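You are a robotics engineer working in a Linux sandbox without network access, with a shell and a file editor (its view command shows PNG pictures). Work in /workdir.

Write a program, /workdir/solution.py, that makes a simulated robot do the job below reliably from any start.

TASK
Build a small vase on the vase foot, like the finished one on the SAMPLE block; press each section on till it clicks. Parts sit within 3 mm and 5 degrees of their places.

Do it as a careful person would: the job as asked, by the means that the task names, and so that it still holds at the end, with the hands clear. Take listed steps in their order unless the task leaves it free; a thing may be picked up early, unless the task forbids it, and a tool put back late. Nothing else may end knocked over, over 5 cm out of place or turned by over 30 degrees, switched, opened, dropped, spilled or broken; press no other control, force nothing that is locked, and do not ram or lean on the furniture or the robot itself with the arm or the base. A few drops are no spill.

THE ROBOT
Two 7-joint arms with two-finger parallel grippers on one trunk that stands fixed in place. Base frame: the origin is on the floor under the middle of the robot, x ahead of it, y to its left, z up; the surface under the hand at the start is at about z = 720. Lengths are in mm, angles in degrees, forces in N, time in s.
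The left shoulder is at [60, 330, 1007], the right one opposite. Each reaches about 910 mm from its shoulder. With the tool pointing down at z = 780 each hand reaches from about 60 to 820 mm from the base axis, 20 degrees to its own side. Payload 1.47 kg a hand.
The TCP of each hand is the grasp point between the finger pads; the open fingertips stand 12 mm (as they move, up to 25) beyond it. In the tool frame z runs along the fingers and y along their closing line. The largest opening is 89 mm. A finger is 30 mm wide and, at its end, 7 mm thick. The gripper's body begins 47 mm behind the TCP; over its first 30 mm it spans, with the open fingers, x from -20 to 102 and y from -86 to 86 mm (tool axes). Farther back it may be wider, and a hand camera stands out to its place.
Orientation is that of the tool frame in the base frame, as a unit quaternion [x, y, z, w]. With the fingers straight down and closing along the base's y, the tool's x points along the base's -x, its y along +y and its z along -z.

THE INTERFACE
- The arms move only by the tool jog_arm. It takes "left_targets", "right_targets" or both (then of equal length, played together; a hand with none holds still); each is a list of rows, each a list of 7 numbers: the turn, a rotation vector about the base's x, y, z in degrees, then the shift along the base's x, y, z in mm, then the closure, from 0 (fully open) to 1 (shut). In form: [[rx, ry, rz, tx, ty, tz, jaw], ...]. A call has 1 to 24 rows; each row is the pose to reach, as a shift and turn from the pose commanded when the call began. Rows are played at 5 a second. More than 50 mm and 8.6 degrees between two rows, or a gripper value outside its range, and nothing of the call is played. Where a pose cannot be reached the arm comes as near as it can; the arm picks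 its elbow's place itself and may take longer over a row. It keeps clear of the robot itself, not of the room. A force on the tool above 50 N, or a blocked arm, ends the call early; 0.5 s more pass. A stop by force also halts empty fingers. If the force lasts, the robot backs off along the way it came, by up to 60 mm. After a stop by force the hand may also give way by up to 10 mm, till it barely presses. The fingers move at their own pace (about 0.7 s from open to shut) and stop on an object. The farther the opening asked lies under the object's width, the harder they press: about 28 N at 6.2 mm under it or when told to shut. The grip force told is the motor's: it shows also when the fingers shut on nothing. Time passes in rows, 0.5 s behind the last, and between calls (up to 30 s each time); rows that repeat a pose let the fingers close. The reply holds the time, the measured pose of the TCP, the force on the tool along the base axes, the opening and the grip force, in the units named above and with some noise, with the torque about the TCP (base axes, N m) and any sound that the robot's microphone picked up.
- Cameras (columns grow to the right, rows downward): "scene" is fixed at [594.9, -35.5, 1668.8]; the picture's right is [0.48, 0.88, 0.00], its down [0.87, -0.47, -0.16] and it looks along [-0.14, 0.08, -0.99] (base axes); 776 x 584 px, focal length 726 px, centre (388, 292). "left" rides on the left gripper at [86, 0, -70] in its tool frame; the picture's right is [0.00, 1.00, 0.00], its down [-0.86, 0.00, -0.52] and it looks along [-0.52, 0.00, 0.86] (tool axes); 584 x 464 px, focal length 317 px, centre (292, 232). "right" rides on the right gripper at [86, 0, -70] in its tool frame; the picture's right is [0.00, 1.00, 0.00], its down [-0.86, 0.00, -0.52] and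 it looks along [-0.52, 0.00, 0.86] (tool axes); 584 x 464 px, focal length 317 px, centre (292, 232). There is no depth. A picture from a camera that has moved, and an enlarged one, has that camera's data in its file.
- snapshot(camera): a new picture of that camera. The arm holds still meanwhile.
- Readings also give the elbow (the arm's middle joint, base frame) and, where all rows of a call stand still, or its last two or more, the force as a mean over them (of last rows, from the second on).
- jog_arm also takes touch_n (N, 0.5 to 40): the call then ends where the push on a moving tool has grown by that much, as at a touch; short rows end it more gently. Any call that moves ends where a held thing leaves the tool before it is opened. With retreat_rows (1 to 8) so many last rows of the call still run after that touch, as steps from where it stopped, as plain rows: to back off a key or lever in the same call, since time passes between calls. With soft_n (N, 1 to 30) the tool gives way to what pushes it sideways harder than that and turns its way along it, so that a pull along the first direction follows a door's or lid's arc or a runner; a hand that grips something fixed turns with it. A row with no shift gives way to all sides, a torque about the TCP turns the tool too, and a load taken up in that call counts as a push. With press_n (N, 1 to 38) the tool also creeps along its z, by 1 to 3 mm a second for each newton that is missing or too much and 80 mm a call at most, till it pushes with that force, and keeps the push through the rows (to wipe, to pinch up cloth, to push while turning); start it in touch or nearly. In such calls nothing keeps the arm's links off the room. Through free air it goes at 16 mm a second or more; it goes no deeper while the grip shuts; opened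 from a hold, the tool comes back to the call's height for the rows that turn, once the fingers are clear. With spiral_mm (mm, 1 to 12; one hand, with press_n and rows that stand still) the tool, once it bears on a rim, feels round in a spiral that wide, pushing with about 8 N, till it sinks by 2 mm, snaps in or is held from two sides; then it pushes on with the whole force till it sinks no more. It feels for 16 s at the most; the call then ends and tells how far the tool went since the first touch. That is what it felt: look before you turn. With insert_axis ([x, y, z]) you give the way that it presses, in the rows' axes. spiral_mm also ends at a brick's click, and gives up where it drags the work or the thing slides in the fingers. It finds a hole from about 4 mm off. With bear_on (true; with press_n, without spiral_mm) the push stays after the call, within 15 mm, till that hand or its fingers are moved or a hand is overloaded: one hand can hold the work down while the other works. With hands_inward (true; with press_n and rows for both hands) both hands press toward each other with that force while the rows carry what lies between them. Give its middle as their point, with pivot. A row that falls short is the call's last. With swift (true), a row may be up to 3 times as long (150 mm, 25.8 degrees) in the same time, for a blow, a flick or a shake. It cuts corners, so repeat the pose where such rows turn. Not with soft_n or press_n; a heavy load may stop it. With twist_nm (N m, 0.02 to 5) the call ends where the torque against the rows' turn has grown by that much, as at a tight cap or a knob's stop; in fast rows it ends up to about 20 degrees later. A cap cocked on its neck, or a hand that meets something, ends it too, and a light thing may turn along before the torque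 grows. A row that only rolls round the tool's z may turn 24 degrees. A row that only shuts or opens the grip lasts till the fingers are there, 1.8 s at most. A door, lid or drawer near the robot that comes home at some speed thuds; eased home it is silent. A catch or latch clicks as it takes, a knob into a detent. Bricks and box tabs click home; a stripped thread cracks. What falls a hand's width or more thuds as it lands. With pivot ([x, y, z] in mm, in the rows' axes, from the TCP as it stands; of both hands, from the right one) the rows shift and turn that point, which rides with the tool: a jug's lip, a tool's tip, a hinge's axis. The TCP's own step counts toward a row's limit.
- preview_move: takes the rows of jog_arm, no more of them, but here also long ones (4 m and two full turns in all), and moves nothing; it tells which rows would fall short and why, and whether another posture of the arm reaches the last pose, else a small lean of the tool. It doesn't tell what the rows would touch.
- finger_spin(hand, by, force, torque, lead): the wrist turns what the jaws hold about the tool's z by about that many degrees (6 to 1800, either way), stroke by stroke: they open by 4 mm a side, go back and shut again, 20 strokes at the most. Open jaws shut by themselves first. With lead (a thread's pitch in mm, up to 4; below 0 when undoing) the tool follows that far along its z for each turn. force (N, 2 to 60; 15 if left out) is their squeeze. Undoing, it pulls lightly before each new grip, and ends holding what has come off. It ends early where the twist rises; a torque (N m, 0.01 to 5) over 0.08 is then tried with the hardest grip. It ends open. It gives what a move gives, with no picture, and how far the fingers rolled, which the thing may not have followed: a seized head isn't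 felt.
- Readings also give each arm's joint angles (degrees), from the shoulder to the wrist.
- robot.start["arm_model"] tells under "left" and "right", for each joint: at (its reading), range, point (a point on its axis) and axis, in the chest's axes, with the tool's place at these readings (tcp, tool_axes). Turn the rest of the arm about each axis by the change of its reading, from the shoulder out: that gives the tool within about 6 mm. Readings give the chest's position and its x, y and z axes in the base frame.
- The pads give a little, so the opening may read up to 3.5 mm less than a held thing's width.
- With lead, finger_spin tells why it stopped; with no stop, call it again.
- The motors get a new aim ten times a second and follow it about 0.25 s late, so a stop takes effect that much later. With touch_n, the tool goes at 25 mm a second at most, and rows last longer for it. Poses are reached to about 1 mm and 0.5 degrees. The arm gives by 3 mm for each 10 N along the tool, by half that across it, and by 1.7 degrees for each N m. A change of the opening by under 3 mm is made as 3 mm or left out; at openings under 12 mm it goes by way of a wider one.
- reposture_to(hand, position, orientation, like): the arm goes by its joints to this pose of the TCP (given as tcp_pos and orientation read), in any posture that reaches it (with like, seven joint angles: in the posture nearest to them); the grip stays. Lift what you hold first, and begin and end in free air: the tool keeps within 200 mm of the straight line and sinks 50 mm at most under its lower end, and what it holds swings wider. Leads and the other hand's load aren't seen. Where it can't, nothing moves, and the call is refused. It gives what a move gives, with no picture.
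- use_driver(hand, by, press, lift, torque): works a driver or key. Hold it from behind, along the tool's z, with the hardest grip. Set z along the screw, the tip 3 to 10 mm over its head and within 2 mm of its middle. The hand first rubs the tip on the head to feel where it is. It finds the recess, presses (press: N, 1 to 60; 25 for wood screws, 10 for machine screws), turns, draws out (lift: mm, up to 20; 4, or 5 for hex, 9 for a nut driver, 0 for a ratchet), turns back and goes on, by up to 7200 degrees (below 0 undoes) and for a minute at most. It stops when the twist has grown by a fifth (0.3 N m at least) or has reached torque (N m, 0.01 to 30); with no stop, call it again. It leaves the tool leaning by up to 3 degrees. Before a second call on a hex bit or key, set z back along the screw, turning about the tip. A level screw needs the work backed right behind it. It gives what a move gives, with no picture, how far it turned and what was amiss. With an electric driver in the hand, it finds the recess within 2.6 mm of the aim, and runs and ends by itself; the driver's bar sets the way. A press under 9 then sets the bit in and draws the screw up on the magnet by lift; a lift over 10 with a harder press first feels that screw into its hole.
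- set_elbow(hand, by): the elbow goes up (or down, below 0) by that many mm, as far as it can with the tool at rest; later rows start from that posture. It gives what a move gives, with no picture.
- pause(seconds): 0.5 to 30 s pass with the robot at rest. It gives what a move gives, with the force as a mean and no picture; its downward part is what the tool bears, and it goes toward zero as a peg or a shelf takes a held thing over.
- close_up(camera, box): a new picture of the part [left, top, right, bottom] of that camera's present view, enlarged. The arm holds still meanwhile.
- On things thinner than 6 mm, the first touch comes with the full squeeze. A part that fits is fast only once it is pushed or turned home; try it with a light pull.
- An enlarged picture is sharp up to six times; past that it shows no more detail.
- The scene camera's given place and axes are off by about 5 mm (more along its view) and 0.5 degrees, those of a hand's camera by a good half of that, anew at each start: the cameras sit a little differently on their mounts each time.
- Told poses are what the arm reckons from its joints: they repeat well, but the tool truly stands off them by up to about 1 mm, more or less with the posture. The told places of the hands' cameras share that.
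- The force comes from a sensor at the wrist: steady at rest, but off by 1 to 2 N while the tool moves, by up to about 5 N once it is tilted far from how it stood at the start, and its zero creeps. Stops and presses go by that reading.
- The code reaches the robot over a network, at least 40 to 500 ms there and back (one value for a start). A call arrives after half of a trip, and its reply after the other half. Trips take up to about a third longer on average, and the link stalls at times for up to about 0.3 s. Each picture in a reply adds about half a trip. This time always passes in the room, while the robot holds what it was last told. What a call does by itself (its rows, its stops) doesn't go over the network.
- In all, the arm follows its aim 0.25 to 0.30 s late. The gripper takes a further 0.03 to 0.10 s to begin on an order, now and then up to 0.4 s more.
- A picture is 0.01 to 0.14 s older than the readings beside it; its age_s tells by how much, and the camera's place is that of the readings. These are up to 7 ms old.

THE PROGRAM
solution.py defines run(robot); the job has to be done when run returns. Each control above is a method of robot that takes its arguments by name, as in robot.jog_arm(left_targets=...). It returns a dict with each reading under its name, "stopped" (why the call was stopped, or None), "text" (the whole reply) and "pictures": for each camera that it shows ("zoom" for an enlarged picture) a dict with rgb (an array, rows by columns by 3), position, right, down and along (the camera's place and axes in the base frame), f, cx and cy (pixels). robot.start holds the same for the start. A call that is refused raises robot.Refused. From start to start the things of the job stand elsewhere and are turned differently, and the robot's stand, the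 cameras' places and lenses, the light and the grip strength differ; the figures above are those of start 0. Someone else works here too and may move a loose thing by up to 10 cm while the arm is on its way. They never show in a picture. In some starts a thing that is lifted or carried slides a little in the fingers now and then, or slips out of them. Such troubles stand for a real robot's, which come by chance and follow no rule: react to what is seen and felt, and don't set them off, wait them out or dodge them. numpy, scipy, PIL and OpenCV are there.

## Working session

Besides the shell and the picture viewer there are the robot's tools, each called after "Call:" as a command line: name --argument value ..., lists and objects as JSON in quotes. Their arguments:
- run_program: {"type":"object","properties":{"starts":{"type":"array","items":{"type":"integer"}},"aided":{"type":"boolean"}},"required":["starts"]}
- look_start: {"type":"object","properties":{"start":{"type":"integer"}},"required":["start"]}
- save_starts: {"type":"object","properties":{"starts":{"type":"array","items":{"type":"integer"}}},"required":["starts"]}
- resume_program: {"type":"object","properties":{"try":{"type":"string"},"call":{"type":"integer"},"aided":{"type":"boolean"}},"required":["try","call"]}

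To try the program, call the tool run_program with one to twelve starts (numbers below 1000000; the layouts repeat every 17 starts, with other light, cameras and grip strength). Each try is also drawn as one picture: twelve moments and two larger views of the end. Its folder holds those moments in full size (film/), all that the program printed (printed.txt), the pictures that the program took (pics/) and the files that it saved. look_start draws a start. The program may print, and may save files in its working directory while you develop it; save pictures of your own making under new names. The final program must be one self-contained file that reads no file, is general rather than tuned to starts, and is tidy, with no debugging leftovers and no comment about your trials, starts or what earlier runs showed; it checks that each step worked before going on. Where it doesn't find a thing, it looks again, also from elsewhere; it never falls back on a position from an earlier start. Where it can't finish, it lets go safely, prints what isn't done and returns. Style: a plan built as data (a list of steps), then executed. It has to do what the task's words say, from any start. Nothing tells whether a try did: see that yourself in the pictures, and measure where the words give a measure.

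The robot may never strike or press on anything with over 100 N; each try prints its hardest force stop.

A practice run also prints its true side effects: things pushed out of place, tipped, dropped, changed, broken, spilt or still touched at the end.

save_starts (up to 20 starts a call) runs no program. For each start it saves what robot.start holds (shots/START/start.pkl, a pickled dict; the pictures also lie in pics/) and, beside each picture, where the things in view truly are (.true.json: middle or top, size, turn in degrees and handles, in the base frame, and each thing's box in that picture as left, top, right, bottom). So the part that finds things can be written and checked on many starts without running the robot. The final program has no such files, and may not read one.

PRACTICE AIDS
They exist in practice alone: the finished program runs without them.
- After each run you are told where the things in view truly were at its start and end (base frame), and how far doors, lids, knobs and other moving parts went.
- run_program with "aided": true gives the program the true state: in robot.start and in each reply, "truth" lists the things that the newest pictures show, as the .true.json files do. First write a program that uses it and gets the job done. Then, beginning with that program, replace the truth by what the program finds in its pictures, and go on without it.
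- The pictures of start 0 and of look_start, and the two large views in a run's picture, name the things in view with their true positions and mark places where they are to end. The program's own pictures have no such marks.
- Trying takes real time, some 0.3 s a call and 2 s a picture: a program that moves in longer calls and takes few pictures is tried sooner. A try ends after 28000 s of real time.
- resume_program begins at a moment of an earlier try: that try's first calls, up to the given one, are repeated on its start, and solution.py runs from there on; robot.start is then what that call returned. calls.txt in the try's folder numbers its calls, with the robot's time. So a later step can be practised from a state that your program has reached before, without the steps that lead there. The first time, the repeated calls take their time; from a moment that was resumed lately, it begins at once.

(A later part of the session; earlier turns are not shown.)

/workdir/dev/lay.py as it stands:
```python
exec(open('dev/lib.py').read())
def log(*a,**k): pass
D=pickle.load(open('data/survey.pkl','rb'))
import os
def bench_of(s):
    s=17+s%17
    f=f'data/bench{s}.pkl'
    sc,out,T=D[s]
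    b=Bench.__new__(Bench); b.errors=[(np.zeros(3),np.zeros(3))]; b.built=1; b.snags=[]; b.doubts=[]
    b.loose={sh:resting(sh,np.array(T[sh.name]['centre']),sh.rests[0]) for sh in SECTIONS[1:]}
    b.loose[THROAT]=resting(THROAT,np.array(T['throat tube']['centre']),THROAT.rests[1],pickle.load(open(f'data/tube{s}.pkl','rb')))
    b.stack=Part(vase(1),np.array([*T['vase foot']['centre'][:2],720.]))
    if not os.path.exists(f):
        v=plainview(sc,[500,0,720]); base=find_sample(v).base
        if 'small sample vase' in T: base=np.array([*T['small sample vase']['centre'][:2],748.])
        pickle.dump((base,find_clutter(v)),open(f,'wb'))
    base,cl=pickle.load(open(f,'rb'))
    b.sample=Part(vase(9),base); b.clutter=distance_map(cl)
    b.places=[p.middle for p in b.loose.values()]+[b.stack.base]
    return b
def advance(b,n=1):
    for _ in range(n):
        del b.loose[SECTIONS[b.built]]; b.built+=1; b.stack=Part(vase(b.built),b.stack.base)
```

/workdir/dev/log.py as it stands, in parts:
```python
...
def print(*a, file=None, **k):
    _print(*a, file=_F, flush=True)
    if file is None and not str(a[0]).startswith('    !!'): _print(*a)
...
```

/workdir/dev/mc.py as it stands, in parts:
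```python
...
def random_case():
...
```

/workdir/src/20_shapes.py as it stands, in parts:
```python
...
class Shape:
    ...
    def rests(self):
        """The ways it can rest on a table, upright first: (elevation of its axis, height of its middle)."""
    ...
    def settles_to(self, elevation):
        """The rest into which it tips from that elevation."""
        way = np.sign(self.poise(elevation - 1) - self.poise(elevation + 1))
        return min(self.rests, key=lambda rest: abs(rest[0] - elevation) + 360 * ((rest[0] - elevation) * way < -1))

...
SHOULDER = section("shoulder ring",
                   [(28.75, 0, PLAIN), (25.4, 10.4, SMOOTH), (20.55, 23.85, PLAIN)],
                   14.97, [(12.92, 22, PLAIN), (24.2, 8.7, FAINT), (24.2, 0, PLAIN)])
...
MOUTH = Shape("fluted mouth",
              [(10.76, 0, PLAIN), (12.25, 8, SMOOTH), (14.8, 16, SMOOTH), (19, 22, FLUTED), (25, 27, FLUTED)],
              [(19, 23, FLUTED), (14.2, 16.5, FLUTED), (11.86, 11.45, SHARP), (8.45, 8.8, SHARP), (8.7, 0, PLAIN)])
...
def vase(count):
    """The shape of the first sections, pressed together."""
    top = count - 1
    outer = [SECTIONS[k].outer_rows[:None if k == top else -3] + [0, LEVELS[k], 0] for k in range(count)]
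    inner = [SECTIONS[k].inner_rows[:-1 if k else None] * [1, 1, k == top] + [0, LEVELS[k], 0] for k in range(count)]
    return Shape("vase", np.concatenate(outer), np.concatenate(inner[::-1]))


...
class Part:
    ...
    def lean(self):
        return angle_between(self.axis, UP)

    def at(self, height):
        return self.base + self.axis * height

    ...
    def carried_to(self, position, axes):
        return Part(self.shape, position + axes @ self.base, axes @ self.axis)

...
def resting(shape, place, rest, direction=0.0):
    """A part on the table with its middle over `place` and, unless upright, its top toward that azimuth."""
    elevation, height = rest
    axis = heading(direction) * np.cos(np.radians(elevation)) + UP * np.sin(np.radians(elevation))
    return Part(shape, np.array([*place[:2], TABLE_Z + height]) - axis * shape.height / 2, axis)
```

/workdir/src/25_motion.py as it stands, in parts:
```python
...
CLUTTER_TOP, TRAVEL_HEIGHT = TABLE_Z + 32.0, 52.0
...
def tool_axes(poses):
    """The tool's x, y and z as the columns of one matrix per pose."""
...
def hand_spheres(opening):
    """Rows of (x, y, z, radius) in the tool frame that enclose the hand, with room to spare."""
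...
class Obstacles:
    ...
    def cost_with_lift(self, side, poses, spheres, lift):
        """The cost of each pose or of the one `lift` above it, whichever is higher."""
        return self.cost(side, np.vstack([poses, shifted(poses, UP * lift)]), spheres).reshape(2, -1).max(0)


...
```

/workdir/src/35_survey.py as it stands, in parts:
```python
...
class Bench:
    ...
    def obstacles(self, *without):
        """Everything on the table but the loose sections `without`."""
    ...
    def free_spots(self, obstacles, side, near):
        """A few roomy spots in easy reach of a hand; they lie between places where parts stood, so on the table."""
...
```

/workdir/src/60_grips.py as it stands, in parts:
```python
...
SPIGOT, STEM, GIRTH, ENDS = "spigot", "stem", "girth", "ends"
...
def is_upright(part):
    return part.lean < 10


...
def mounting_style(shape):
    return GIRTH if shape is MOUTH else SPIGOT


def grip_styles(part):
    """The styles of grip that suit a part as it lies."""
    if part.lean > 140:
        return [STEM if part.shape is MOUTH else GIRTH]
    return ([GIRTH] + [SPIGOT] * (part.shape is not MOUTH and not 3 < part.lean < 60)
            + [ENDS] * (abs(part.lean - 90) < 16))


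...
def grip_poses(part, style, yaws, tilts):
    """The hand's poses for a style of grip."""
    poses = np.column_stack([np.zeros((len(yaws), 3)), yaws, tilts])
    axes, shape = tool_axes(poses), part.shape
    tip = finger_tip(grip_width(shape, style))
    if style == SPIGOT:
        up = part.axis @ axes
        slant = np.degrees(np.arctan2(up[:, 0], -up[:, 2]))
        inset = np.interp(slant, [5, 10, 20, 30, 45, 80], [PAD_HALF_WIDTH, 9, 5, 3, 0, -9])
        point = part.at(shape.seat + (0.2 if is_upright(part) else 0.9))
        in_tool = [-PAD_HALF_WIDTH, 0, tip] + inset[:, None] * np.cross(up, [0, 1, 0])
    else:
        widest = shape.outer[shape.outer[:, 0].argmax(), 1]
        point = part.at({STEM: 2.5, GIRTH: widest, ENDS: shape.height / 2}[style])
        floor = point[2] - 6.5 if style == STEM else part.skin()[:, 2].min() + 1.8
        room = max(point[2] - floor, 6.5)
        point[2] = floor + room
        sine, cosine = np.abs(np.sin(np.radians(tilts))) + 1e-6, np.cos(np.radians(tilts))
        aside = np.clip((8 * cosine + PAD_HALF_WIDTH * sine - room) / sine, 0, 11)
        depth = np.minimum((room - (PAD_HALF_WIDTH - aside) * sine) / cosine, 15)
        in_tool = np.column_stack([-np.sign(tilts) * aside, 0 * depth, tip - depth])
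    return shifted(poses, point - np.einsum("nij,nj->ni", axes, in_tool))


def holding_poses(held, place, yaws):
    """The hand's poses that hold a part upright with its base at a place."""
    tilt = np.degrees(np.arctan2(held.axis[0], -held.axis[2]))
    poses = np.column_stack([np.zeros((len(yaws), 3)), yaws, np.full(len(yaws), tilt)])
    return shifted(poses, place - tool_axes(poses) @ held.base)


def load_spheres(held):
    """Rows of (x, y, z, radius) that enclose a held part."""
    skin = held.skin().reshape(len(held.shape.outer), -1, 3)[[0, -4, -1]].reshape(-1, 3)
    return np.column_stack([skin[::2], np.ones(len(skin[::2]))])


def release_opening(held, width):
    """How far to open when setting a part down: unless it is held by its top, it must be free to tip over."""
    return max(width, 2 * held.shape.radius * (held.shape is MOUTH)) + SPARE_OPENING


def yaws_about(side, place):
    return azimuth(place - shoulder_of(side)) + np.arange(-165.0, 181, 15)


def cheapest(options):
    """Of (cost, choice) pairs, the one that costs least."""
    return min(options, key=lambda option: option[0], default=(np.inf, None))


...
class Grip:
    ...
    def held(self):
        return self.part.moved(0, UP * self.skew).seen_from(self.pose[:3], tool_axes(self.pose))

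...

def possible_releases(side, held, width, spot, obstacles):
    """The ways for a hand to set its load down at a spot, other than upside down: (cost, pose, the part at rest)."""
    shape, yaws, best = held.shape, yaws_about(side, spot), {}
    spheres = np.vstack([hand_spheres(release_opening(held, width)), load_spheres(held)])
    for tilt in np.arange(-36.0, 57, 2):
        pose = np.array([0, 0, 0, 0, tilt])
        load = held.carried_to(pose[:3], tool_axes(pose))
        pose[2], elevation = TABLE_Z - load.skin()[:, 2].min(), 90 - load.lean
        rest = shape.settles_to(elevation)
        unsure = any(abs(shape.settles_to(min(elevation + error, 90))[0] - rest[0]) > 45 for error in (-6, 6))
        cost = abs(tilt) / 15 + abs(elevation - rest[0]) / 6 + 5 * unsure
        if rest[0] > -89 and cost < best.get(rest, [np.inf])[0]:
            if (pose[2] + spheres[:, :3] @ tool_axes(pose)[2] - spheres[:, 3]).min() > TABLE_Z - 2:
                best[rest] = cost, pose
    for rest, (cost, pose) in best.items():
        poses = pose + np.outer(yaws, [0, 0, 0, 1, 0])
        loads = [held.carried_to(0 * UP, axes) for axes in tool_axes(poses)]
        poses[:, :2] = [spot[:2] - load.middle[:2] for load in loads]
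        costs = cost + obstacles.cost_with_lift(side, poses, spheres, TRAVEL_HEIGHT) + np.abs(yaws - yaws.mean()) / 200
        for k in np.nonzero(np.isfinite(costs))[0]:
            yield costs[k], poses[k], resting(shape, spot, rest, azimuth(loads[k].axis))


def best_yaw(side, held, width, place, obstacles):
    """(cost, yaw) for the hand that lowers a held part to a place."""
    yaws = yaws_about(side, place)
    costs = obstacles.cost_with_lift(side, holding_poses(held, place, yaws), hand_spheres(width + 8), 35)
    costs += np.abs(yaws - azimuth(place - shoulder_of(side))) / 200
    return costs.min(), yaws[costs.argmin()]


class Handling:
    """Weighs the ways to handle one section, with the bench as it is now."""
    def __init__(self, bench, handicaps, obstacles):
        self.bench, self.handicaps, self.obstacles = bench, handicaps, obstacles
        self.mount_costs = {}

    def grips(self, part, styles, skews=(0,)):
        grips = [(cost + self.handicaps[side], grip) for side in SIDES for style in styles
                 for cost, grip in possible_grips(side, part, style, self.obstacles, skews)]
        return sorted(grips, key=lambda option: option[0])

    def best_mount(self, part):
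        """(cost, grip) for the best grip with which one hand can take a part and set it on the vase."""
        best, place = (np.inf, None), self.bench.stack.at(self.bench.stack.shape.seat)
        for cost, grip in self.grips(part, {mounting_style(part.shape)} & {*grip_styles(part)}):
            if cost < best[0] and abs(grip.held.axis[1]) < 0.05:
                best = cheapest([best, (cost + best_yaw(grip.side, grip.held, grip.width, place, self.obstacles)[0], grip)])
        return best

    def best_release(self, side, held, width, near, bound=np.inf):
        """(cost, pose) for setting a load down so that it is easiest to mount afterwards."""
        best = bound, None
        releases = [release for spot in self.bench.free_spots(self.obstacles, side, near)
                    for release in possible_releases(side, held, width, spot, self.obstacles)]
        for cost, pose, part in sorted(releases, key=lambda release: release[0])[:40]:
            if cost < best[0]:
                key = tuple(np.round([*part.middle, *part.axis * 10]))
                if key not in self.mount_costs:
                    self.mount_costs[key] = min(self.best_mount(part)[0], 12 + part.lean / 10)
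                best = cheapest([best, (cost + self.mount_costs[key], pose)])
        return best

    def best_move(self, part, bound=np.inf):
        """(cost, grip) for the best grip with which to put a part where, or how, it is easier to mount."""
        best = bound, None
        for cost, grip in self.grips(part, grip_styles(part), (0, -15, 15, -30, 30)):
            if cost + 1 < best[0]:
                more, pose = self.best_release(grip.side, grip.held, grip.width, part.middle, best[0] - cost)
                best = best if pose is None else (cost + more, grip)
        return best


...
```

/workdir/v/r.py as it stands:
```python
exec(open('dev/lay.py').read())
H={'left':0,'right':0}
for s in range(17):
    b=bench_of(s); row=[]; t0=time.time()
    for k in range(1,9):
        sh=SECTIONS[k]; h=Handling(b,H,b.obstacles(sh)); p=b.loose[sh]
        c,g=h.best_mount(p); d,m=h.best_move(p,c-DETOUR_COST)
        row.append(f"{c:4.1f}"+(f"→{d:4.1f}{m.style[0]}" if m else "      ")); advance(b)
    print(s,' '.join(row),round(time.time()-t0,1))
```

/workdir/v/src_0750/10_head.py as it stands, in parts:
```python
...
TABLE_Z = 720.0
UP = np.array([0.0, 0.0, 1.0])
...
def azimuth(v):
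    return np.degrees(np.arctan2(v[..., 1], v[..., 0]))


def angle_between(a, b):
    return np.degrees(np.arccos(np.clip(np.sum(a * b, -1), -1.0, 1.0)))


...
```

```bash
cd /workdir && python3 - <<'E'
p='/workdir/src/20_shapes.py'; s=open(p).read()
s=s.replace("        return angle_between(self.axis, UP)\n","        return float(angle_between(self.axis, UP))\n")
open(p,'w').write(s)
E
python3 v/r.py
```

```text
0  0.6        0.6        0.6        1.7        1.8        1.7        inf→ 7.1e  0.5       2.1
1  0.6        2.1        0.9        4.1        4.0        3.1        4.1        1.1       1.4
2  0.5        0.5        0.5        2.8        1.7        3.5        3.0        1.3       1.4
3  0.5        2.3        0.6        1.0        4.6        4.0        inf→11.7e  2.1       4.0
4  3.1        2.4        3.1        2.6        4.5        3.9        3.8        3.3       2.2
5  0.7        0.5        0.5        0.0        4.1        1.9        3.3        0.5       1.3
6  0.5        0.5        0.8        0.9        2.4        7.9        2.3        3.8       1.3
7  0.5        0.5        0.7        0.4        1.7        3.0        inf→ 7.0e  1.3       2.3
8  0.7        0.5        0.5        0.6        1.7        3.1        2.4        0.7       1.3
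9  0.5        1.3        1.3        2.8        1.7        2.9       23.2→13.0g  1.8       2.0
10  0.6        2.3        3.5        0.0        2.4        2.4        inf→ 4.1e  0.5       2.1
11  0.6        2.4        0.8        0.9        1.8        1.7        6.6→ 3.4e  1.4       2.9
12  3.0        2.1        1.6        5.4        3.5        2.9        5.1        1.5       2.6
13  0.9        1.4        1.8        0.2        1.9        2.0        2.4        1.6       1.4
14  0.6        1.5        0.5        0.9        1.7        1.7        3.7        0.7       2.1
15  1.9        5.0        0.6        0.8        2.7        2.5        inf→ 6.2e  0.5       2.5
16  2.4        2.3        0.5        0.1        2.3        1.8        2.9        1.9       1.3
```

```bash
cd /workdir && grep -h "choose" runs/02[01]*/printed.txt | grep -E "ends|girth" | cut -c1-200 | head -30; cat dev/mc1.py
```

```text
[220s c148] choose 5.63 ('left', ([ 250.06,  426.46,  781.99, -107.82,   20.  ])) 6.95 ('left', 'girth', ([256.08, 429.  , 753.55,  12.18, -25.  ]))
[457s c263] choose inf None 8.3 ('right', 'ends', ([ 818.99, -158.25,  750.51,  -31.07,   48.  ]))
[620s c320] choose inf None 10.3 ('left', 'girth', ([ 286.66,   58.61,  749.76, -130.87,  -12.  ]))
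[791s c417] choose 12.5 ('right', ([231.87,  65.18, 747.22, 114.53,   0.56])) 6.37 ('right', 'ends', ([241.86,  43.29, 746.7 ,  24.53,   0.  ]))
[458s c280] choose inf None 12.37 ('left', 'ends', ([419.22, 272.69, 751.12, -45.57, -25.  ]))
[526s c302] choose inf None 9.09 ('left', 'ends', ([216.7 , 481.4 , 751.12,  59.09, -25.  ]))
[482s c263] choose 5.61 ('left', ([ 519.4 , -150.69,  747.22, -161.33,    0.56])) 3.97 ('right', 'ends', ([ 542.2 , -142.98,  746.7 ,  108.67,    0.  ]))
[531s c285] choose inf None 4.93 ('right', 'ends', ([522.73, -96.64, 749.48, -48.16, -12.  ]))
[483s c270] choose inf None 7.28 ('right', 'ends', ([ 642.09, -104.44,  751.12,  -61.59,  -25.  ]))
[307s c179] choose 7.37 ('left', ([ 508.62,   -6.61,  747.12, -154.83,    0.  ])) 4.29 ('left', 'ends', ([531.14,   3.97, 745.35, -64.83,   0.  ]))
[10s c25] choose 8.7 ('left', ([598.5 , -23.11, 748.24, -15.11,   4.29])) 8.01 ('right', 'girth', ([583.4 , -19.03, 745.69, -15.11,   0.  ]))
[724s c356] choose inf None 16.11 ('right', 'girth', ([ 658.47, -136.47,  745.69, -161.54,    0.  ]))
[783s c376] choose inf None 31.21 ('left', 'ends', ([581.54,   3.45, 749.7 , -87.37,  12.  ]))
[593s c292] choose 6.96 ('left', ([ 517.68, -151.16,  747.12, -162.06,    0.  ])) 6.01 ('right', 'girth', ([ 534.4 , -145.75,  745.69,   17.94,    0.  ]))
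[778s c358] choose inf None 32.03 ('left', 'ends', ([ 637.44, -199.82,  748.89,   -3.05,   48.  ]))
[359s c206] choose inf None 20.08 ('right', 'girth', ([604.39, -32.53, 752.92, 178.84, -12.  ]))
[424s c232] choose inf None 18.54 ('right', 'girth', ([603.76, -32.77, 752.92, 178.85, -12.  ]))
[513s c268] choose 15.2 ('left', ([ 552.02, -159.82,  765.76,  -74.78,   12.  ])) 13.1 ('right', 'girth', ([ 552.99, -178.18,  754.23,   94.32,   44.  ]))
[653s c349] choose 12.71 ('left', ([ 552.  , -157.34,  765.76,  -74.64,   12.  ])) 11.59 ('left', 'girth', ([ 552.  , -157.33,  752.96,  -74.64,   12.  ]))
[455s c230] choose 26.27 ('left', ([485.52, -68.32, 765.76, 106.78,  12.  ])) 26.39 ('right', 'girth', ([475.47, -52.89, 754.23, -58.66,  44.  ]))
[541s c264] choose 7.01 ('right', ([ 479.58, -293.09,  747.12,  158.65,    0.  ])) 8.31 ('right', 'ends', ([ 502.75, -302.15,  745.35,   68.65,    0.  ]))
[608s c290] choose 5.51 ('right', ([ 479.43, -292.96,  747.12,  158.65,    0.  ])) 5.29 ('right', 'ends', ([ 502.6 , -302.01,  745.35,   68.65,    0.  ]))
[787s c359] choose inf ('left', ([ 641.56,  101.26,  747.  , -150.65,    0.  ])) 6.94 ('left', 'girth', ([661.81, 112.65, 749.72,  29.35,  12.  ]))
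[1026s c450] choose 18.54 ('right', ([619.74, -62.88, 748.24,   2.83,   4.29])) 10.1 ('left', 'ends', ([596.83, -64.01, 745.35, -57.17,   0.  ]))
exec(open('dev/lay.py').read())
import collections
rng=np.random.default_rng(int(sys.argv[1])); N=int(sys.argv[2]); H={'left':0,'right':0}
res=collections.defaultdict(list); bad=[]
def random_case():
    s=rng.integers(17); b=bench_of(s); k=rng.integers(1,9); advance(b,k-1); sh=SECTIONS[k]; del b.loose[sh]
    kind=rng.choice(['stack','stack','sample','part','free'])
    rest=sh.rests[rng.integers(len(sh.rests))]; p=resting(sh,np.zeros(3),rest,rng.uniform(0,360)); w=heading(rng.uniform(0,360))
    gap=rng.choice([0,5,15,30])
    if kind=='part' and not b.loose: kind='free'
    if kind=='stack': c,r=b.stack.base,29.4
    elif kind=='sample': c,r=b.sample.base,48
    elif kind=='part': o=list(b.loose.values())[rng.integers(len(b.loose))]; c,r=o.middle,o.shape.radius*(1.3 if o.shape is THROAT else 1)
    else: pl=np.array(b.places); c,r=(pl[rng.integers(len(pl))]+b.stack.base)/2,30
    ext=(-(p.skin()-p.middle)@w).max()
    p=p.moved((c+w*(r+gap+ext))*[1,1,0])
    ob=b.obstacles()
    if ob.clutter[map_cells(p.middle)]<ext-8 or any(apart(p.middle,col)<col[2]-3+min(sh.radius,sh.height/2)-1 for col in ob.columns): return random_case()
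    b.loose[sh]=p
    return s,b,p,kind,gap,rest
def any_grip(p,ob): return any(possible_grips(side,p,st,ob,(0,-15,15,-30,30)) for side in SIDES for st in (SPIGOT,GIRTH,ENDS))
def any_push(p,ob):
    for side in SIDES:
        yaws=yaws_about(side,p.middle)
        for tilt in (0,12,24,36,48,-12,-25):
            for sign in (-1,1):
                for off in (-9,0,9):
                    poses=np.column_stack([np.zeros((len(yaws),3)),yaws,np.full(len(yaws),tilt)]); ax=tool_axes(poses); way=sign*ax[...,1]
                    ext=(-(p.skin()-p.middle)@way.T).max(0)
                    tip=ax@np.array([off,0,finger_tip(0)]); low=ax[:,2,2]*finger_tip(0)-abs(ax[:,2,0])*16
                    poses[:,:3]=p.middle-way*(ext[:,None]+14)-tip; poses[:,2]=TABLE_Z+3-low
                    c=np.max([ob.cost(side,shifted(poses,sh),hand_spheres(0)) for sh in (0*UP,UP*52,way*25,way*50)],0)
                    if np.isfinite(c).any(): return True
    return False
for i in range(N):
    s,b,p,kind,gap,rest=random_case(); ob=b.obstacles(p.shape)
    if any_grip(p,ob): continue
    out=[]
    for m,sp in ((3,11),(5,11),(0,28),(3,28)):
        SPARE_OPENING=sp; o2=copy(ob); o2.columns=ob.columns-[0,0,m,m]; out.append(any_grip(p,o2))
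    SPARE_OPENING=11
    out.append(any_push(p,ob)); bad.append(out)
    if not all(out[3:]): print(s,p.shape.name,round(rest[0]),kind,gap,np.array(out,int),p.middle.round(),round(apart(p.middle,b.stack.base)),round(apart(p.middle,b.sample.base)))
print(len(bad),np.mean(bad,0))
```

```bash
cd /workdir && cat > dev/mc2.py <<'E'
exec(open('dev/mc.py').read())
def chain(b,p,verbose=False):
    out=[]
    for moves in range(5):
        b.loose[p.shape]=p; h=Handling(b,H,b.obstacles(p.shape))
        c,g=h.best_mount(p); d,m=h.best_move(p,c-2*moves-DETOUR_COST)
        if not m: return out+[f'mount{c:.0f}/t{holding_poses(g.held,UP,[0])[0,4]:.0f}' if g else 'NONE']
        c2,pose=h.best_release(m.side,m.held,m.width,p.middle)
        load=m.held.carried_to(pose[:3],tool_axes(pose)); rest=p.shape.settles_to(90-load.lean)
        out.append(f'{m.style}{m.pose[4]:.0f}>{pose[4]:.0f} e{90-load.lean:.0f}>{rest[0]:.0f}')
        p=resting(p.shape,load.middle,rest,azimuth(load.axis))
    return out+['LOOP']
for i in range(N):
    s,b,p,kind,gap,rest=random_case()
    if rest[0]>89: continue
    t0=time.time(); o=chain(b,p); print(s,p.shape.name,round(rest[0]),kind,gap,o,round(time.time()-t0),flush=True)
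E
(python3 dev/mc2.py 1 60 > v/a.txt &  python3 dev/mc2.py 2 60 > v/b.txt; wait); cat v/a.txt v/b.txt | sort -k2,4 | cut -c1-170
```

```text
0 belly ring -4 stack 15 ['mount3/t94'] 0
1 belly ring -4 part 0 ['girth-12>-12 e-4>-4', 'mount3/t94'] 2
5 belly ring -4 stack 30 ['girth-12>-16 e0>0', 'mount4/t90'] 2
8 belly ring -4 stack 15 ['ends0>0 e-4>-4', 'mount3/t94'] 2
12 belly ring -90 stack 5 ['girth56>-30 e-4>-4', 'mount6/t94'] 1
8 belly ring -90 free 0 ['girth-30>56 e-4>-4', 'mount3/t94'] 1
9 belly ring -90 free 30 ['girth56>-30 e-4>-4', 'mount4/t94'] 1
0 belly ring 0 sample 30 ['mount3/t90'] 0
1 belly ring 0 stack 5 ['ends0>0 e0>0', 'mount3/t90'] 2
15 belly ring 0 part 30 ['ends0>0 e0>0', 'mount4/t90'] 3
3 belly ring 0 sample 0 ['mount15/t90'] 1
4 belly ring 0 stack 0 ['girth-30>-30 e0>0', 'mount4/t90'] 2
1 fluted mouth -90 free 30 ['stem56>-36 e2>28', 'mount2/t-62'] 2
15 fluted mouth -90 free 5 ['stem56>-36 e2>28', 'mount1/t-62'] 3
4 fluted mouth -90 stack 15 ['NONE'] 0
14 fluted mouth 28 sample 0 ['NONE'] 0
14 fluted mouth 28 stack 5 ['girth-30>-30 e28>28', 'mount1/t-62'] 2
16 fluted mouth 28 stack 15 ['girth-12>-12 e28>28', 'mount2/t62'] 3
3 fluted mouth 28 stack 0 ['NONE'] 0
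6 fluted mouth 28 sample 15 ['mount11/t-14'] 2
7 fluted mouth 28 stack 30 ['mount4/t-92'] 0
1 lower belly cup -90 free 15 ['girth-30>38 e-22>-22', 'girth24>-20 e22>22', 'mount3/t68'] 7
13 lower belly cup -90 stack 15 ['girth28>-36 e-26>-22', 'girth36>-8 e22>22', 'mount2/t68'] 7
8 lower belly cup 22 part 5 ['girth-12>-12 e22>22', 'mount2/t68'] 3
3 neck bead -10 stack 15 ['NONE'] 0
8 neck bead -10 sample 5 ['ends-30>0 e-9>-10', 'mount4/t100'] 2
11 neck bead -24 sample 30 ['girth12>26 e-10>-10', 'mount5/t100'] 2
2 neck bead -24 sample 0 ['girth-30>-30 e-24>-24', 'mount8/t114'] 3
6 neck bead -24 free 15 ['girth-12>2 e-10>-10', 'mount4/t100'] 4
15 neck bead -90 part 0 ['girth56>-24 e-10>-10', 'mount4/t100'] 2
8 neck bead -90 sample 15 ['girth56>-24 e-10>-10', 'mount4/t100'] 2
8 neck bead -90 stack 0 ['girth56>-24 e-10>-10', 'mount4/t100'] 1
11 neck bead 18 stack 30 ['girth-12>-12 e18>18', 'mount3/t72'] 2
10 neck collar -7 part 0 ['ends12>0 e-7>-7', 'mount4/t97'] 2
14 neck collar -7 stack 0 ['ends56>0 e-4>-7', 'mount4/t97'] 1
4 neck collar -7 sample 5 ['NONE'] 0
7 neck collar -7 sample 30 ['mount7/t97'] 1
0 neck collar -90 free 0 ['girth44>-22 e-24>-7', 'mount4/t97'] 2
12 neck collar -90 free 5 ['girth-30>30 e-30>-7', 'mount4/t97'] 1
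14 neck collar -90 stack 0 ['girth56>-16 e-18>-7', 'mount4/t97'] 1
3 neck collar -90 stack 30 ['girth44>-22 e-24>-7', 'mount8/t97'] 1
4 neck collar -90 part 5 ['girth44>-22 e-24>-7', 'mount4/t97'] 1
7 neck collar -90 stack 15 ['girth56>-16 e-18>-7', 'mount4/t97'] 1
8 neck collar -90 part 0 ['girth-12>46 e-32>-7', 'mount4/t97'] 1
11 neck cone -15 stack 0 ['girth-12>-12 e-15>-15', 'mount2/t105'] 1
4 neck cone -15 part 5 ['girth0>0 e-15>-15', 'mount4/t105'] 2
6 neck cone -15 stack 15 ['girth-12>-12 e-15>-15', 'mount3/t105'] 1
7 neck cone -15 part 5 ['ends0>0 e-15>-15', 'mount3/t105'] 1
8 neck cone -15 stack 5 ['girth-12>-12 e-15>-15', 'mount3/t105'] 2
13 neck cone -90 sample 30 ['girth56>-18 e-16>-15', 'mount3/t105'] 1
13 neck cone -90 stack 30 ['girth-30>44 e-16>-15', 'mount3/t105'] 2
14 neck cone -90 stack 0 ['girth44>-30 e-16>-15', 'mount3/t105'] 2
3 neck cone -90 part 30 ['girth44>-30 e-16>-15', 'mount5/t105'] 1
8 neck cone -90 sample 15 ['girth44>-30 e-16>-15', 'mount3/t105'] 2
14 shoulder ring -20 stack 5 ['girth-12>-12 e-20>-20', 'girth56>-22 e58>90', 'mount1/t-0'] 5
3 shoulder ring -20 part 15 ['spigot0>0 e-20>-20', 'girth56>-22 e58>90', 'mount3/t-0'] 3
13 shoulder ring -39 stack 5 ['girth0>-18 e-21>-20', 'girth56>-22 e58>90', 'mount1/t-0'] 5
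16 shoulder ring -39 stack 0 ['NONE'] 0
5 shoulder ring -39 part 0 ['spigot0>0 e-39>-39', 'girth-12>6 e-21>-20', 'girth56>-22 e58>90', 'mount1/t-0'] 6
0 shoulder ring -90 part 0 ['girth-30>40 e-20>-20', 'girth0>0 e-20>-20', 'girth0>0 e-20>-20', 'girth0>0 e-20>-20', 'girth0>0 e-20>-20', 'LOOP'] 15
1 shoulder ring -90 free 30 ['girth36>-34 e-20>-20', 'girth0>0 e-20>-20', 'girth48>-30 e58>90', 'mount1/t-0'] 10
15 shoulder ring -90 stack 30 ['girth36>-34 e-20>-20', 'girth0>0 e-20>-20', 'girth0>0 e-20>-20', 'girth0>0 e-20>-20', 'girth0>0 e-20>-20', 'LOOP'] 15
16 shoulder ring -90 free 0 ['girth0>52 e-38>-39', 'girth12>-6 e-21>-20', 'girth48>-30 e58>90', 'mount1/t0'] 7
4 shoulder ring -90 part 5 ['girth-30>40 e-20>-20', 'girth48>-28 e56>90', 'mount3/t20'] 6
0 throat tube -90 part 15 ['girth36>-20 e-34>4', 'mount2/t86'] 2
0 throat tube -90 stack 0 ['NONE'] 0
10 throat tube -90 part 0 ['girth12>56 e-46>4', 'mount2/t86'] 1
12 throat tube -90 stack 0 ['NONE'] 0
15 throat tube -90 stack 30 ['girth56>-20 e-14>4', 'mount2/t86'] 2
16 throat tube -90 free 30 ['girth56>-20 e-14>4', 'mount2/t86'] 4
3 throat tube -90 part 15 ['girth-30>20 e-40>4', 'mount5/t86'] 1
3 throat tube -90 stack 30 ['girth56>-20 e-14>4', 'mount5/t90'] 1
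0 throat tube 4 stack 30 ['girth-30>-30 e4>4', 'mount2/t86'] 2
1 throat tube 4 free 30 ['ends-12>0 e4>4', 'mount2/t86'] 4
11 throat tube 4 free 5 ['ends0>0 e4>4', 'mount2/t86'] 4
4 throat tube 4 stack 0 ['NONE'] 0
7 throat tube 4 sample 0 ['NONE'] 0
7 throat tube 4 sample 15 ['girth48>-36 e88>90', 'mount1/t0'] 1
8 throat tube 4 sample 0 ['girth48>-36 e88>90', 'mount1/t-0'] 2
8 throat tube 4 sample 30 ['ends36>0 e3>4', 'mount2/t86'] 2
```

```bash
cd /workdir && python3 - <<'E'
p='/workdir/src/60_grips.py'; s=open(p).read()
s=s.replace('''    return ([GIRTH] + [SPIGOT] * (part.shape is not MOUTH and not 3 < part.lean < 60)
            + [ENDS] * (abs(part.lean - 90) < 16))''','''    by_spigot = part.shape is not MOUTH and (part.lean < 3 or 60 < part.lean < 108)
    return [GIRTH] + [SPIGOT] * by_spigot + [ENDS] * (abs(part.lean - 90) < 13)''')
s=s.replace('''        point = part.at(shape.seat + (0.2 if is_upright(part) else 0.9))
''','''        overhang = np.sqrt(shape.outer[-4, 0] ** 2 - shape.spigot ** 2) * np.tan(np.radians(max(slant[0] - 90, 0)))
        point = part.at(shape.seat + (0.2 if is_upright(part) else 0.9 + overhang))
''')
s=s.replace('''def holding_poses(held, place, yaws):
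    """The hand's poses that hold a part upright with its base at a place."""
    tilt = np.degrees(np.arctan2(held.axis[0], -held.axis[2]))
    poses = np.column_stack([np.zeros((len(yaws), 3)), yaws, np.full(len(yaws), tilt)])
''','''def holding_tilt(held):
    """The lean of the fingers at which a held part stands upright."""
    return np.degrees(np.arctan2(held.axis[0], -held.axis[2]))


def holding_poses(held, place, yaws):
    """The hand's poses that hold a part upright with its base at a place."""
    poses = np.column_stack([np.zeros((len(yaws), 3)), yaws, np.full(len(yaws), holding_tilt(held))])
''')
old=s[s.index('def possible_releases'):s.index('def best_yaw')]
new='''def release_leans(held, width):
    """For each rest that a load can be set down in, other than upside down: (cost, the hand's pose over the origin)."""
    shape, spheres, best = held.shape, hand_spheres(release_opening(held, width)), {}
    skin = held.skin()
    for tilt in np.arange(-36.0, 57, 2):
        up = tool_axes(np.array([0, 0, 0, 0, tilt]))[2]
        height, elevation = -(skin @ up).min(), 90 - angle_between(held.axis, up)
        rest = shape.settles_to(elevation)
        unsure = any(abs(shape.settles_to(min(elevation + error, 90))[0] - rest[0]) > 45 for error in (-6, 6))
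        cost = abs(tilt) / 15 + abs(elevation - rest[0]) / 6 + 5 * unsure
        if rest[0] > -89 and cost < best.get(rest, [np.inf])[0] and (height + spheres[:, :3] @ up - spheres[:, 3]).min() > -2:
            best[rest] = cost, np.array([0, 0, TABLE_Z + height, 0, tilt])
    return best


def possible_releases(side, held, width, spots, obstacles):
    """The ways for a hand to set its load down at one of the spots: (cost, pose, the part at rest)."""
    spheres = np.vstack([hand_spheres(release_opening(held, width)), load_spheres(held)])
    for rest, (cost, pose) in release_leans(held, width).items():
        for spot in spots:
            yaws = yaws_about(side, spot)
            poses = pose + np.outer(yaws, [0, 0, 0, 1, 0])
            poses[:, :2] = (spot - tool_axes(poses) @ held.middle)[:, :2]
            costs = cost + obstacles.cost_with_lift(side, poses, spheres, TRAVEL_HEIGHT) + np.abs(yaws - yaws.mean()) / 200
            for k in np.nonzero(np.isfinite(costs))[0]:
                yield costs[k], poses[k], resting(held.shape, spot, rest, azimuth(tool_axes(poses[k]) @ held.axis))


'''
s=s.replace(old,new)
old=s[s.index('    def best_mount'):s.index('    def best_move')]
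new='''    def best_mount(self, part):
        """(cost, grip) for the best grip with which one hand can take a part and set it on the vase."""
        best, place = (np.inf, None), self.bench.stack.at(self.bench.stack.shape.seat)
        for cost, grip in self.grips(part, {mounting_style(part.shape)} & {*grip_styles(part)}):
            if cost < best[0] and abs(grip.held.axis[1]) < 0.05 and holding_tilt(grip.held) > -15:
                cost += best_yaw(grip.side, grip.held, grip.width, place, self.obstacles)[0]
                best = cheapest([best, (cost, grip)])
        return best

    def onward_cost(self, part):
        """What it will cost to mount a part that has been set down: at once, or after standing it up."""
        key = tuple(np.round([*part.middle, *part.axis * 10]))
        if key not in self.onward_costs:
            costs = [self.best_mount(part)[0], 25 + part.lean / 10]
            if costs[0] > 12 and not is_upright(part):
                costs += [cost + 4 + release_leans(grip.held, grip.width).get(part.shape.rests[0], [np.inf])[0]
                          for cost, grip in self.grips(part, [GIRTH]) if abs(grip.pose[4]) >= 30]
            self.onward_costs[key] = min(costs)
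        return self.onward_costs[key]

    def best_release(self, side, held, width, near, bound=np.inf):
        """(cost, pose) for setting a load down so that it is easiest to mount afterwards."""
        best, spots = (bound, None), self.bench.free_spots(self.obstacles, side, near)
        releases = sorted(possible_releases(side, held, width, spots, self.obstacles), key=lambda release: release[0])
        for cost, pose, part in releases[:40]:
            if cost < best[0]:
                best = cheapest([best, (cost + self.onward_cost(part), pose)])
        return best

'''
s=s.replace(old,new).replace("self.mount_costs = {}","self.onward_costs = {}")
open(p,'w').write(s)
E
(python3 dev/mc2.py 1 60 > v/a.txt &  python3 dev/mc2.py 2 60 > v/b.txt; wait); cat v/a.txt v/b.txt | sort -k2,4 | grep -E "mouth|shoulder|cup|bead|cone" | cut -c1-170
```

```text
1 fluted mouth -90 free 30 ['stem56>-36 e2>28', 'mount2/t62'] 3
15 fluted mouth -90 free 5 ['stem56>-36 e2>28', 'mount2/t62'] 3
4 fluted mouth -90 stack 15 ['NONE'] 0
14 fluted mouth 28 sample 0 ['NONE'] 0
14 fluted mouth 28 stack 5 ['girth-30>-30 e28>28', 'mount2/t62'] 2
16 fluted mouth 28 stack 15 ['girth-12>-12 e28>28', 'mount2/t62'] 3
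3 fluted mouth 28 stack 0 ['NONE'] 0
6 fluted mouth 28 sample 15 ['mount11/t-14'] 2
7 fluted mouth 28 stack 30 ['mount7/t110'] 0
1 lower belly cup -90 free 15 ['girth-30>38 e-22>-22', 'girth-12>32 e22>22', 'mount2/t68'] 21
13 lower belly cup -90 stack 15 ['girth44>-24 e-22>-22', 'girth-30>14 e22>22', 'mount2/t68'] 21
8 lower belly cup 22 part 5 ['girth-12>-12 e22>22', 'mount2/t68'] 3
3 neck bead -10 stack 15 ['NONE'] 0
8 neck bead -10 sample 5 ['ends-30>0 e-9>-10', 'mount4/t100'] 2
11 neck bead -24 sample 30 ['girth12>26 e-10>-10', 'mount4/t100'] 6
2 neck bead -24 sample 0 ['girth-30>-30 e-24>-24', 'girth0>-14 e-10>-10', 'mount4/t100'] 12
6 neck bead -24 free 15 ['girth-12>2 e-10>-10', 'mount4/t100'] 9
15 neck bead -90 part 0 ['girth56>-24 e-10>-10', 'mount4/t100'] 6
8 neck bead -90 sample 15 ['girth56>-24 e-10>-10', 'mount4/t100'] 7
8 neck bead -90 stack 0 ['girth56>-24 e-10>-10', 'mount4/t100'] 4
11 neck bead 18 stack 30 ['girth-12>-12 e18>18', 'mount3/t72'] 2
11 neck cone -15 stack 0 ['girth-12>-12 e-15>-15', 'mount2/t105'] 1
4 neck cone -15 part 5 ['girth0>0 e-15>-15', 'mount4/t105'] 2
6 neck cone -15 stack 15 ['girth-12>-12 e-15>-15', 'mount2/t105'] 1
7 neck cone -15 part 5 ['girth0>0 e-15>-15', 'mount2/t105'] 1
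8 neck cone -15 stack 5 ['girth-12>-12 e-15>-15', 'mount2/t105'] 2
13 neck cone -90 sample 30 ['girth56>-18 e-16>-15', 'mount3/t105'] 1
13 neck cone -90 stack 30 ['girth-30>44 e-16>-15', 'mount3/t105'] 2
14 neck cone -90 stack 0 ['girth44>-30 e-16>-15', 'mount2/t105'] 2
3 neck cone -90 part 30 ['girth44>-30 e-16>-15', 'mount5/t105'] 1
8 neck cone -90 sample 15 ['girth44>-30 e-16>-15', 'mount2/t105'] 2
14 shoulder ring -20 stack 5 ['girth12>12 e-20>-20', 'girth0>0 e-20>-20', 'girth0>0 e-20>-20', 'girth0>0 e-20>-20', 'girth0>0 e-20>-20', 'LOOP'] 57
3 shoulder ring -20 part 15 ['girth0>0 e-20>-20', 'girth36>-36 e52>90', 'mount3/t-0'] 8
13 shoulder ring -39 stack 5 ['girth0>-18 e-21>-20', 'girth56>-22 e58>90', 'mount1/t-0'] 20
16 shoulder ring -39 stack 0 ['NONE'] 0
5 shoulder ring -39 part 0 ['NONE'] 0
0 shoulder ring -90 part 0 ['girth36>-34 e-20>-20', 'girth56>-22 e58>90', 'mount1/t0'] 27
1 shoulder ring -90 free 30 ['girth36>-34 e-20>-20', 'girth0>0 e-20>-20', 'girth56>-22 e58>90', 'mount1/t-0'] 44
15 shoulder ring -90 stack 30 ['girth36>-16 e-38>-39', 'girth0>0 e-39>-39', 'girth0>0 e-39>-39', 'girth0>0 e-39>-39', 'girth0>0 e-39>-39', 'LOOP'] 62
16 shoulder ring -90 free 0 ['girth0>52 e-38>-39', 'girth0>0 e-39>-39', 'girth-12>6 e-21>-20', 'girth-30>42 e52>90', 'mount1/t0'] 37
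4 shoulder ring -90 part 5 ['girth-30>22 e-38>-39', 'girth0>-18 e-21>-20', 'girth0>0 e-20>-20', 'girth0>0 e-20>-20', 'girth0>0 e-20>-20', 'LOOP'] 61
```

```bash
cd /workdir && python3 - <<'E'
p='/workdir/src/60_grips.py'; s=open(p).read()
s=s.replace("25 + part.lean / 10]","40 + part.lean / 10]").replace("cost + 4 + release_leans","cost + 10 + release_leans").replace("if costs[0] > 12 and","if costs[0] > 18 and")
s=s.replace("for cost, pose, part in releases[:40]:","for cost, pose, part in releases[:60]:")
open(p,'w').write(s)
E
cat > dev/mc3.py <<'E'
exec(open('dev/mc2.py').read().split('for i in range(N)')[0])
for i in range(N):
    s=rng.integers(17); b=bench_of(s); advance(b,2); p=b.loose[SHOULDER]; rest=SHOULDER.rests[rng.integers(1,4)]
    p=resting(SHOULDER,p.middle,rest,rng.uniform(0,360))
    t0=time.time(); o=chain(b,p); print(s,p.shape.name,round(rest[0]),o,round(time.time()-t0),flush=True)
E
(python3 dev/mc3.py 1 10 > v/a.txt &  python3 dev/mc3.py 2 10 > v/b.txt; wait); cat v/a.txt v/b.txt | sort -k2,4 | cut -c1-170
```

```text
0 shoulder ring -20 ['girth0>0 e-20>-20', 'girth56>-22 e58>90', 'mount1/t0'] 31
13 shoulder ring -20 ['girth56>-22 e58>90', 'mount1/t0'] 15
14 shoulder ring -20 ['girth48>-28 e56>90', 'mount1/t-0'] 15
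15 shoulder ring -20 ['girth36>-36 e52>90', 'mount1/t0'] 12
16 shoulder ring -20 ['girth-30>44 e54>90', 'mount1/t0'] 15
16 shoulder ring -20 ['girth36>-36 e52>90', 'mount1/t-0'] 12
2 shoulder ring -20 ['girth56>-22 e58>90', 'mount1/t0'] 15
4 shoulder ring -20 ['girth48>-28 e56>90', 'mount3/t28'] 14
9 shoulder ring -20 ['girth56>-22 e58>90', 'mount1/t0'] 16
10 shoulder ring -39 ['girth12>30 e-21>-20', 'girth48>-28 e56>90', 'mount1/t-0'] 28
12 shoulder ring -39 ['girth0>-18 e-21>-20', 'girth56>-22 e58>90', 'mount2/t-0'] 33
16 shoulder ring -39 ['girth48>-36 e45>90', 'mount1/t0'] 15
5 shoulder ring -39 ['girth0>-18 e-21>-20', 'girth36>-36 e52>90', 'mount1/t0'] 30
5 shoulder ring -39 ['girth56>-36 e53>90', 'mount1/t-0'] 18
6 shoulder ring -39 ['girth-12>6 e-21>-20', 'girth56>-22 e58>90', 'mount1/t-0'] 35
8 shoulder ring -39 ['girth-12>6 e-21>-20', 'girth56>-22 e58>90', 'mount1/t-0'] 29
14 shoulder ring -90 ['girth36>-34 e-20>-20', 'girth56>-24 e60>90', 'mount1/t-0'] 25
15 shoulder ring -90 ['girth56>-14 e-20>-20', 'girth56>-22 e58>90', 'mount1/t-0'] 27
4 shoulder ring -90 ['girth-30>40 e-20>-20', 'girth48>-28 e56>90', 'mount3/t28'] 27
7 shoulder ring -90 ['girth56>4 e-38>-39', 'girth56>-36 e53>90', 'mount1/t-0'] 20
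```

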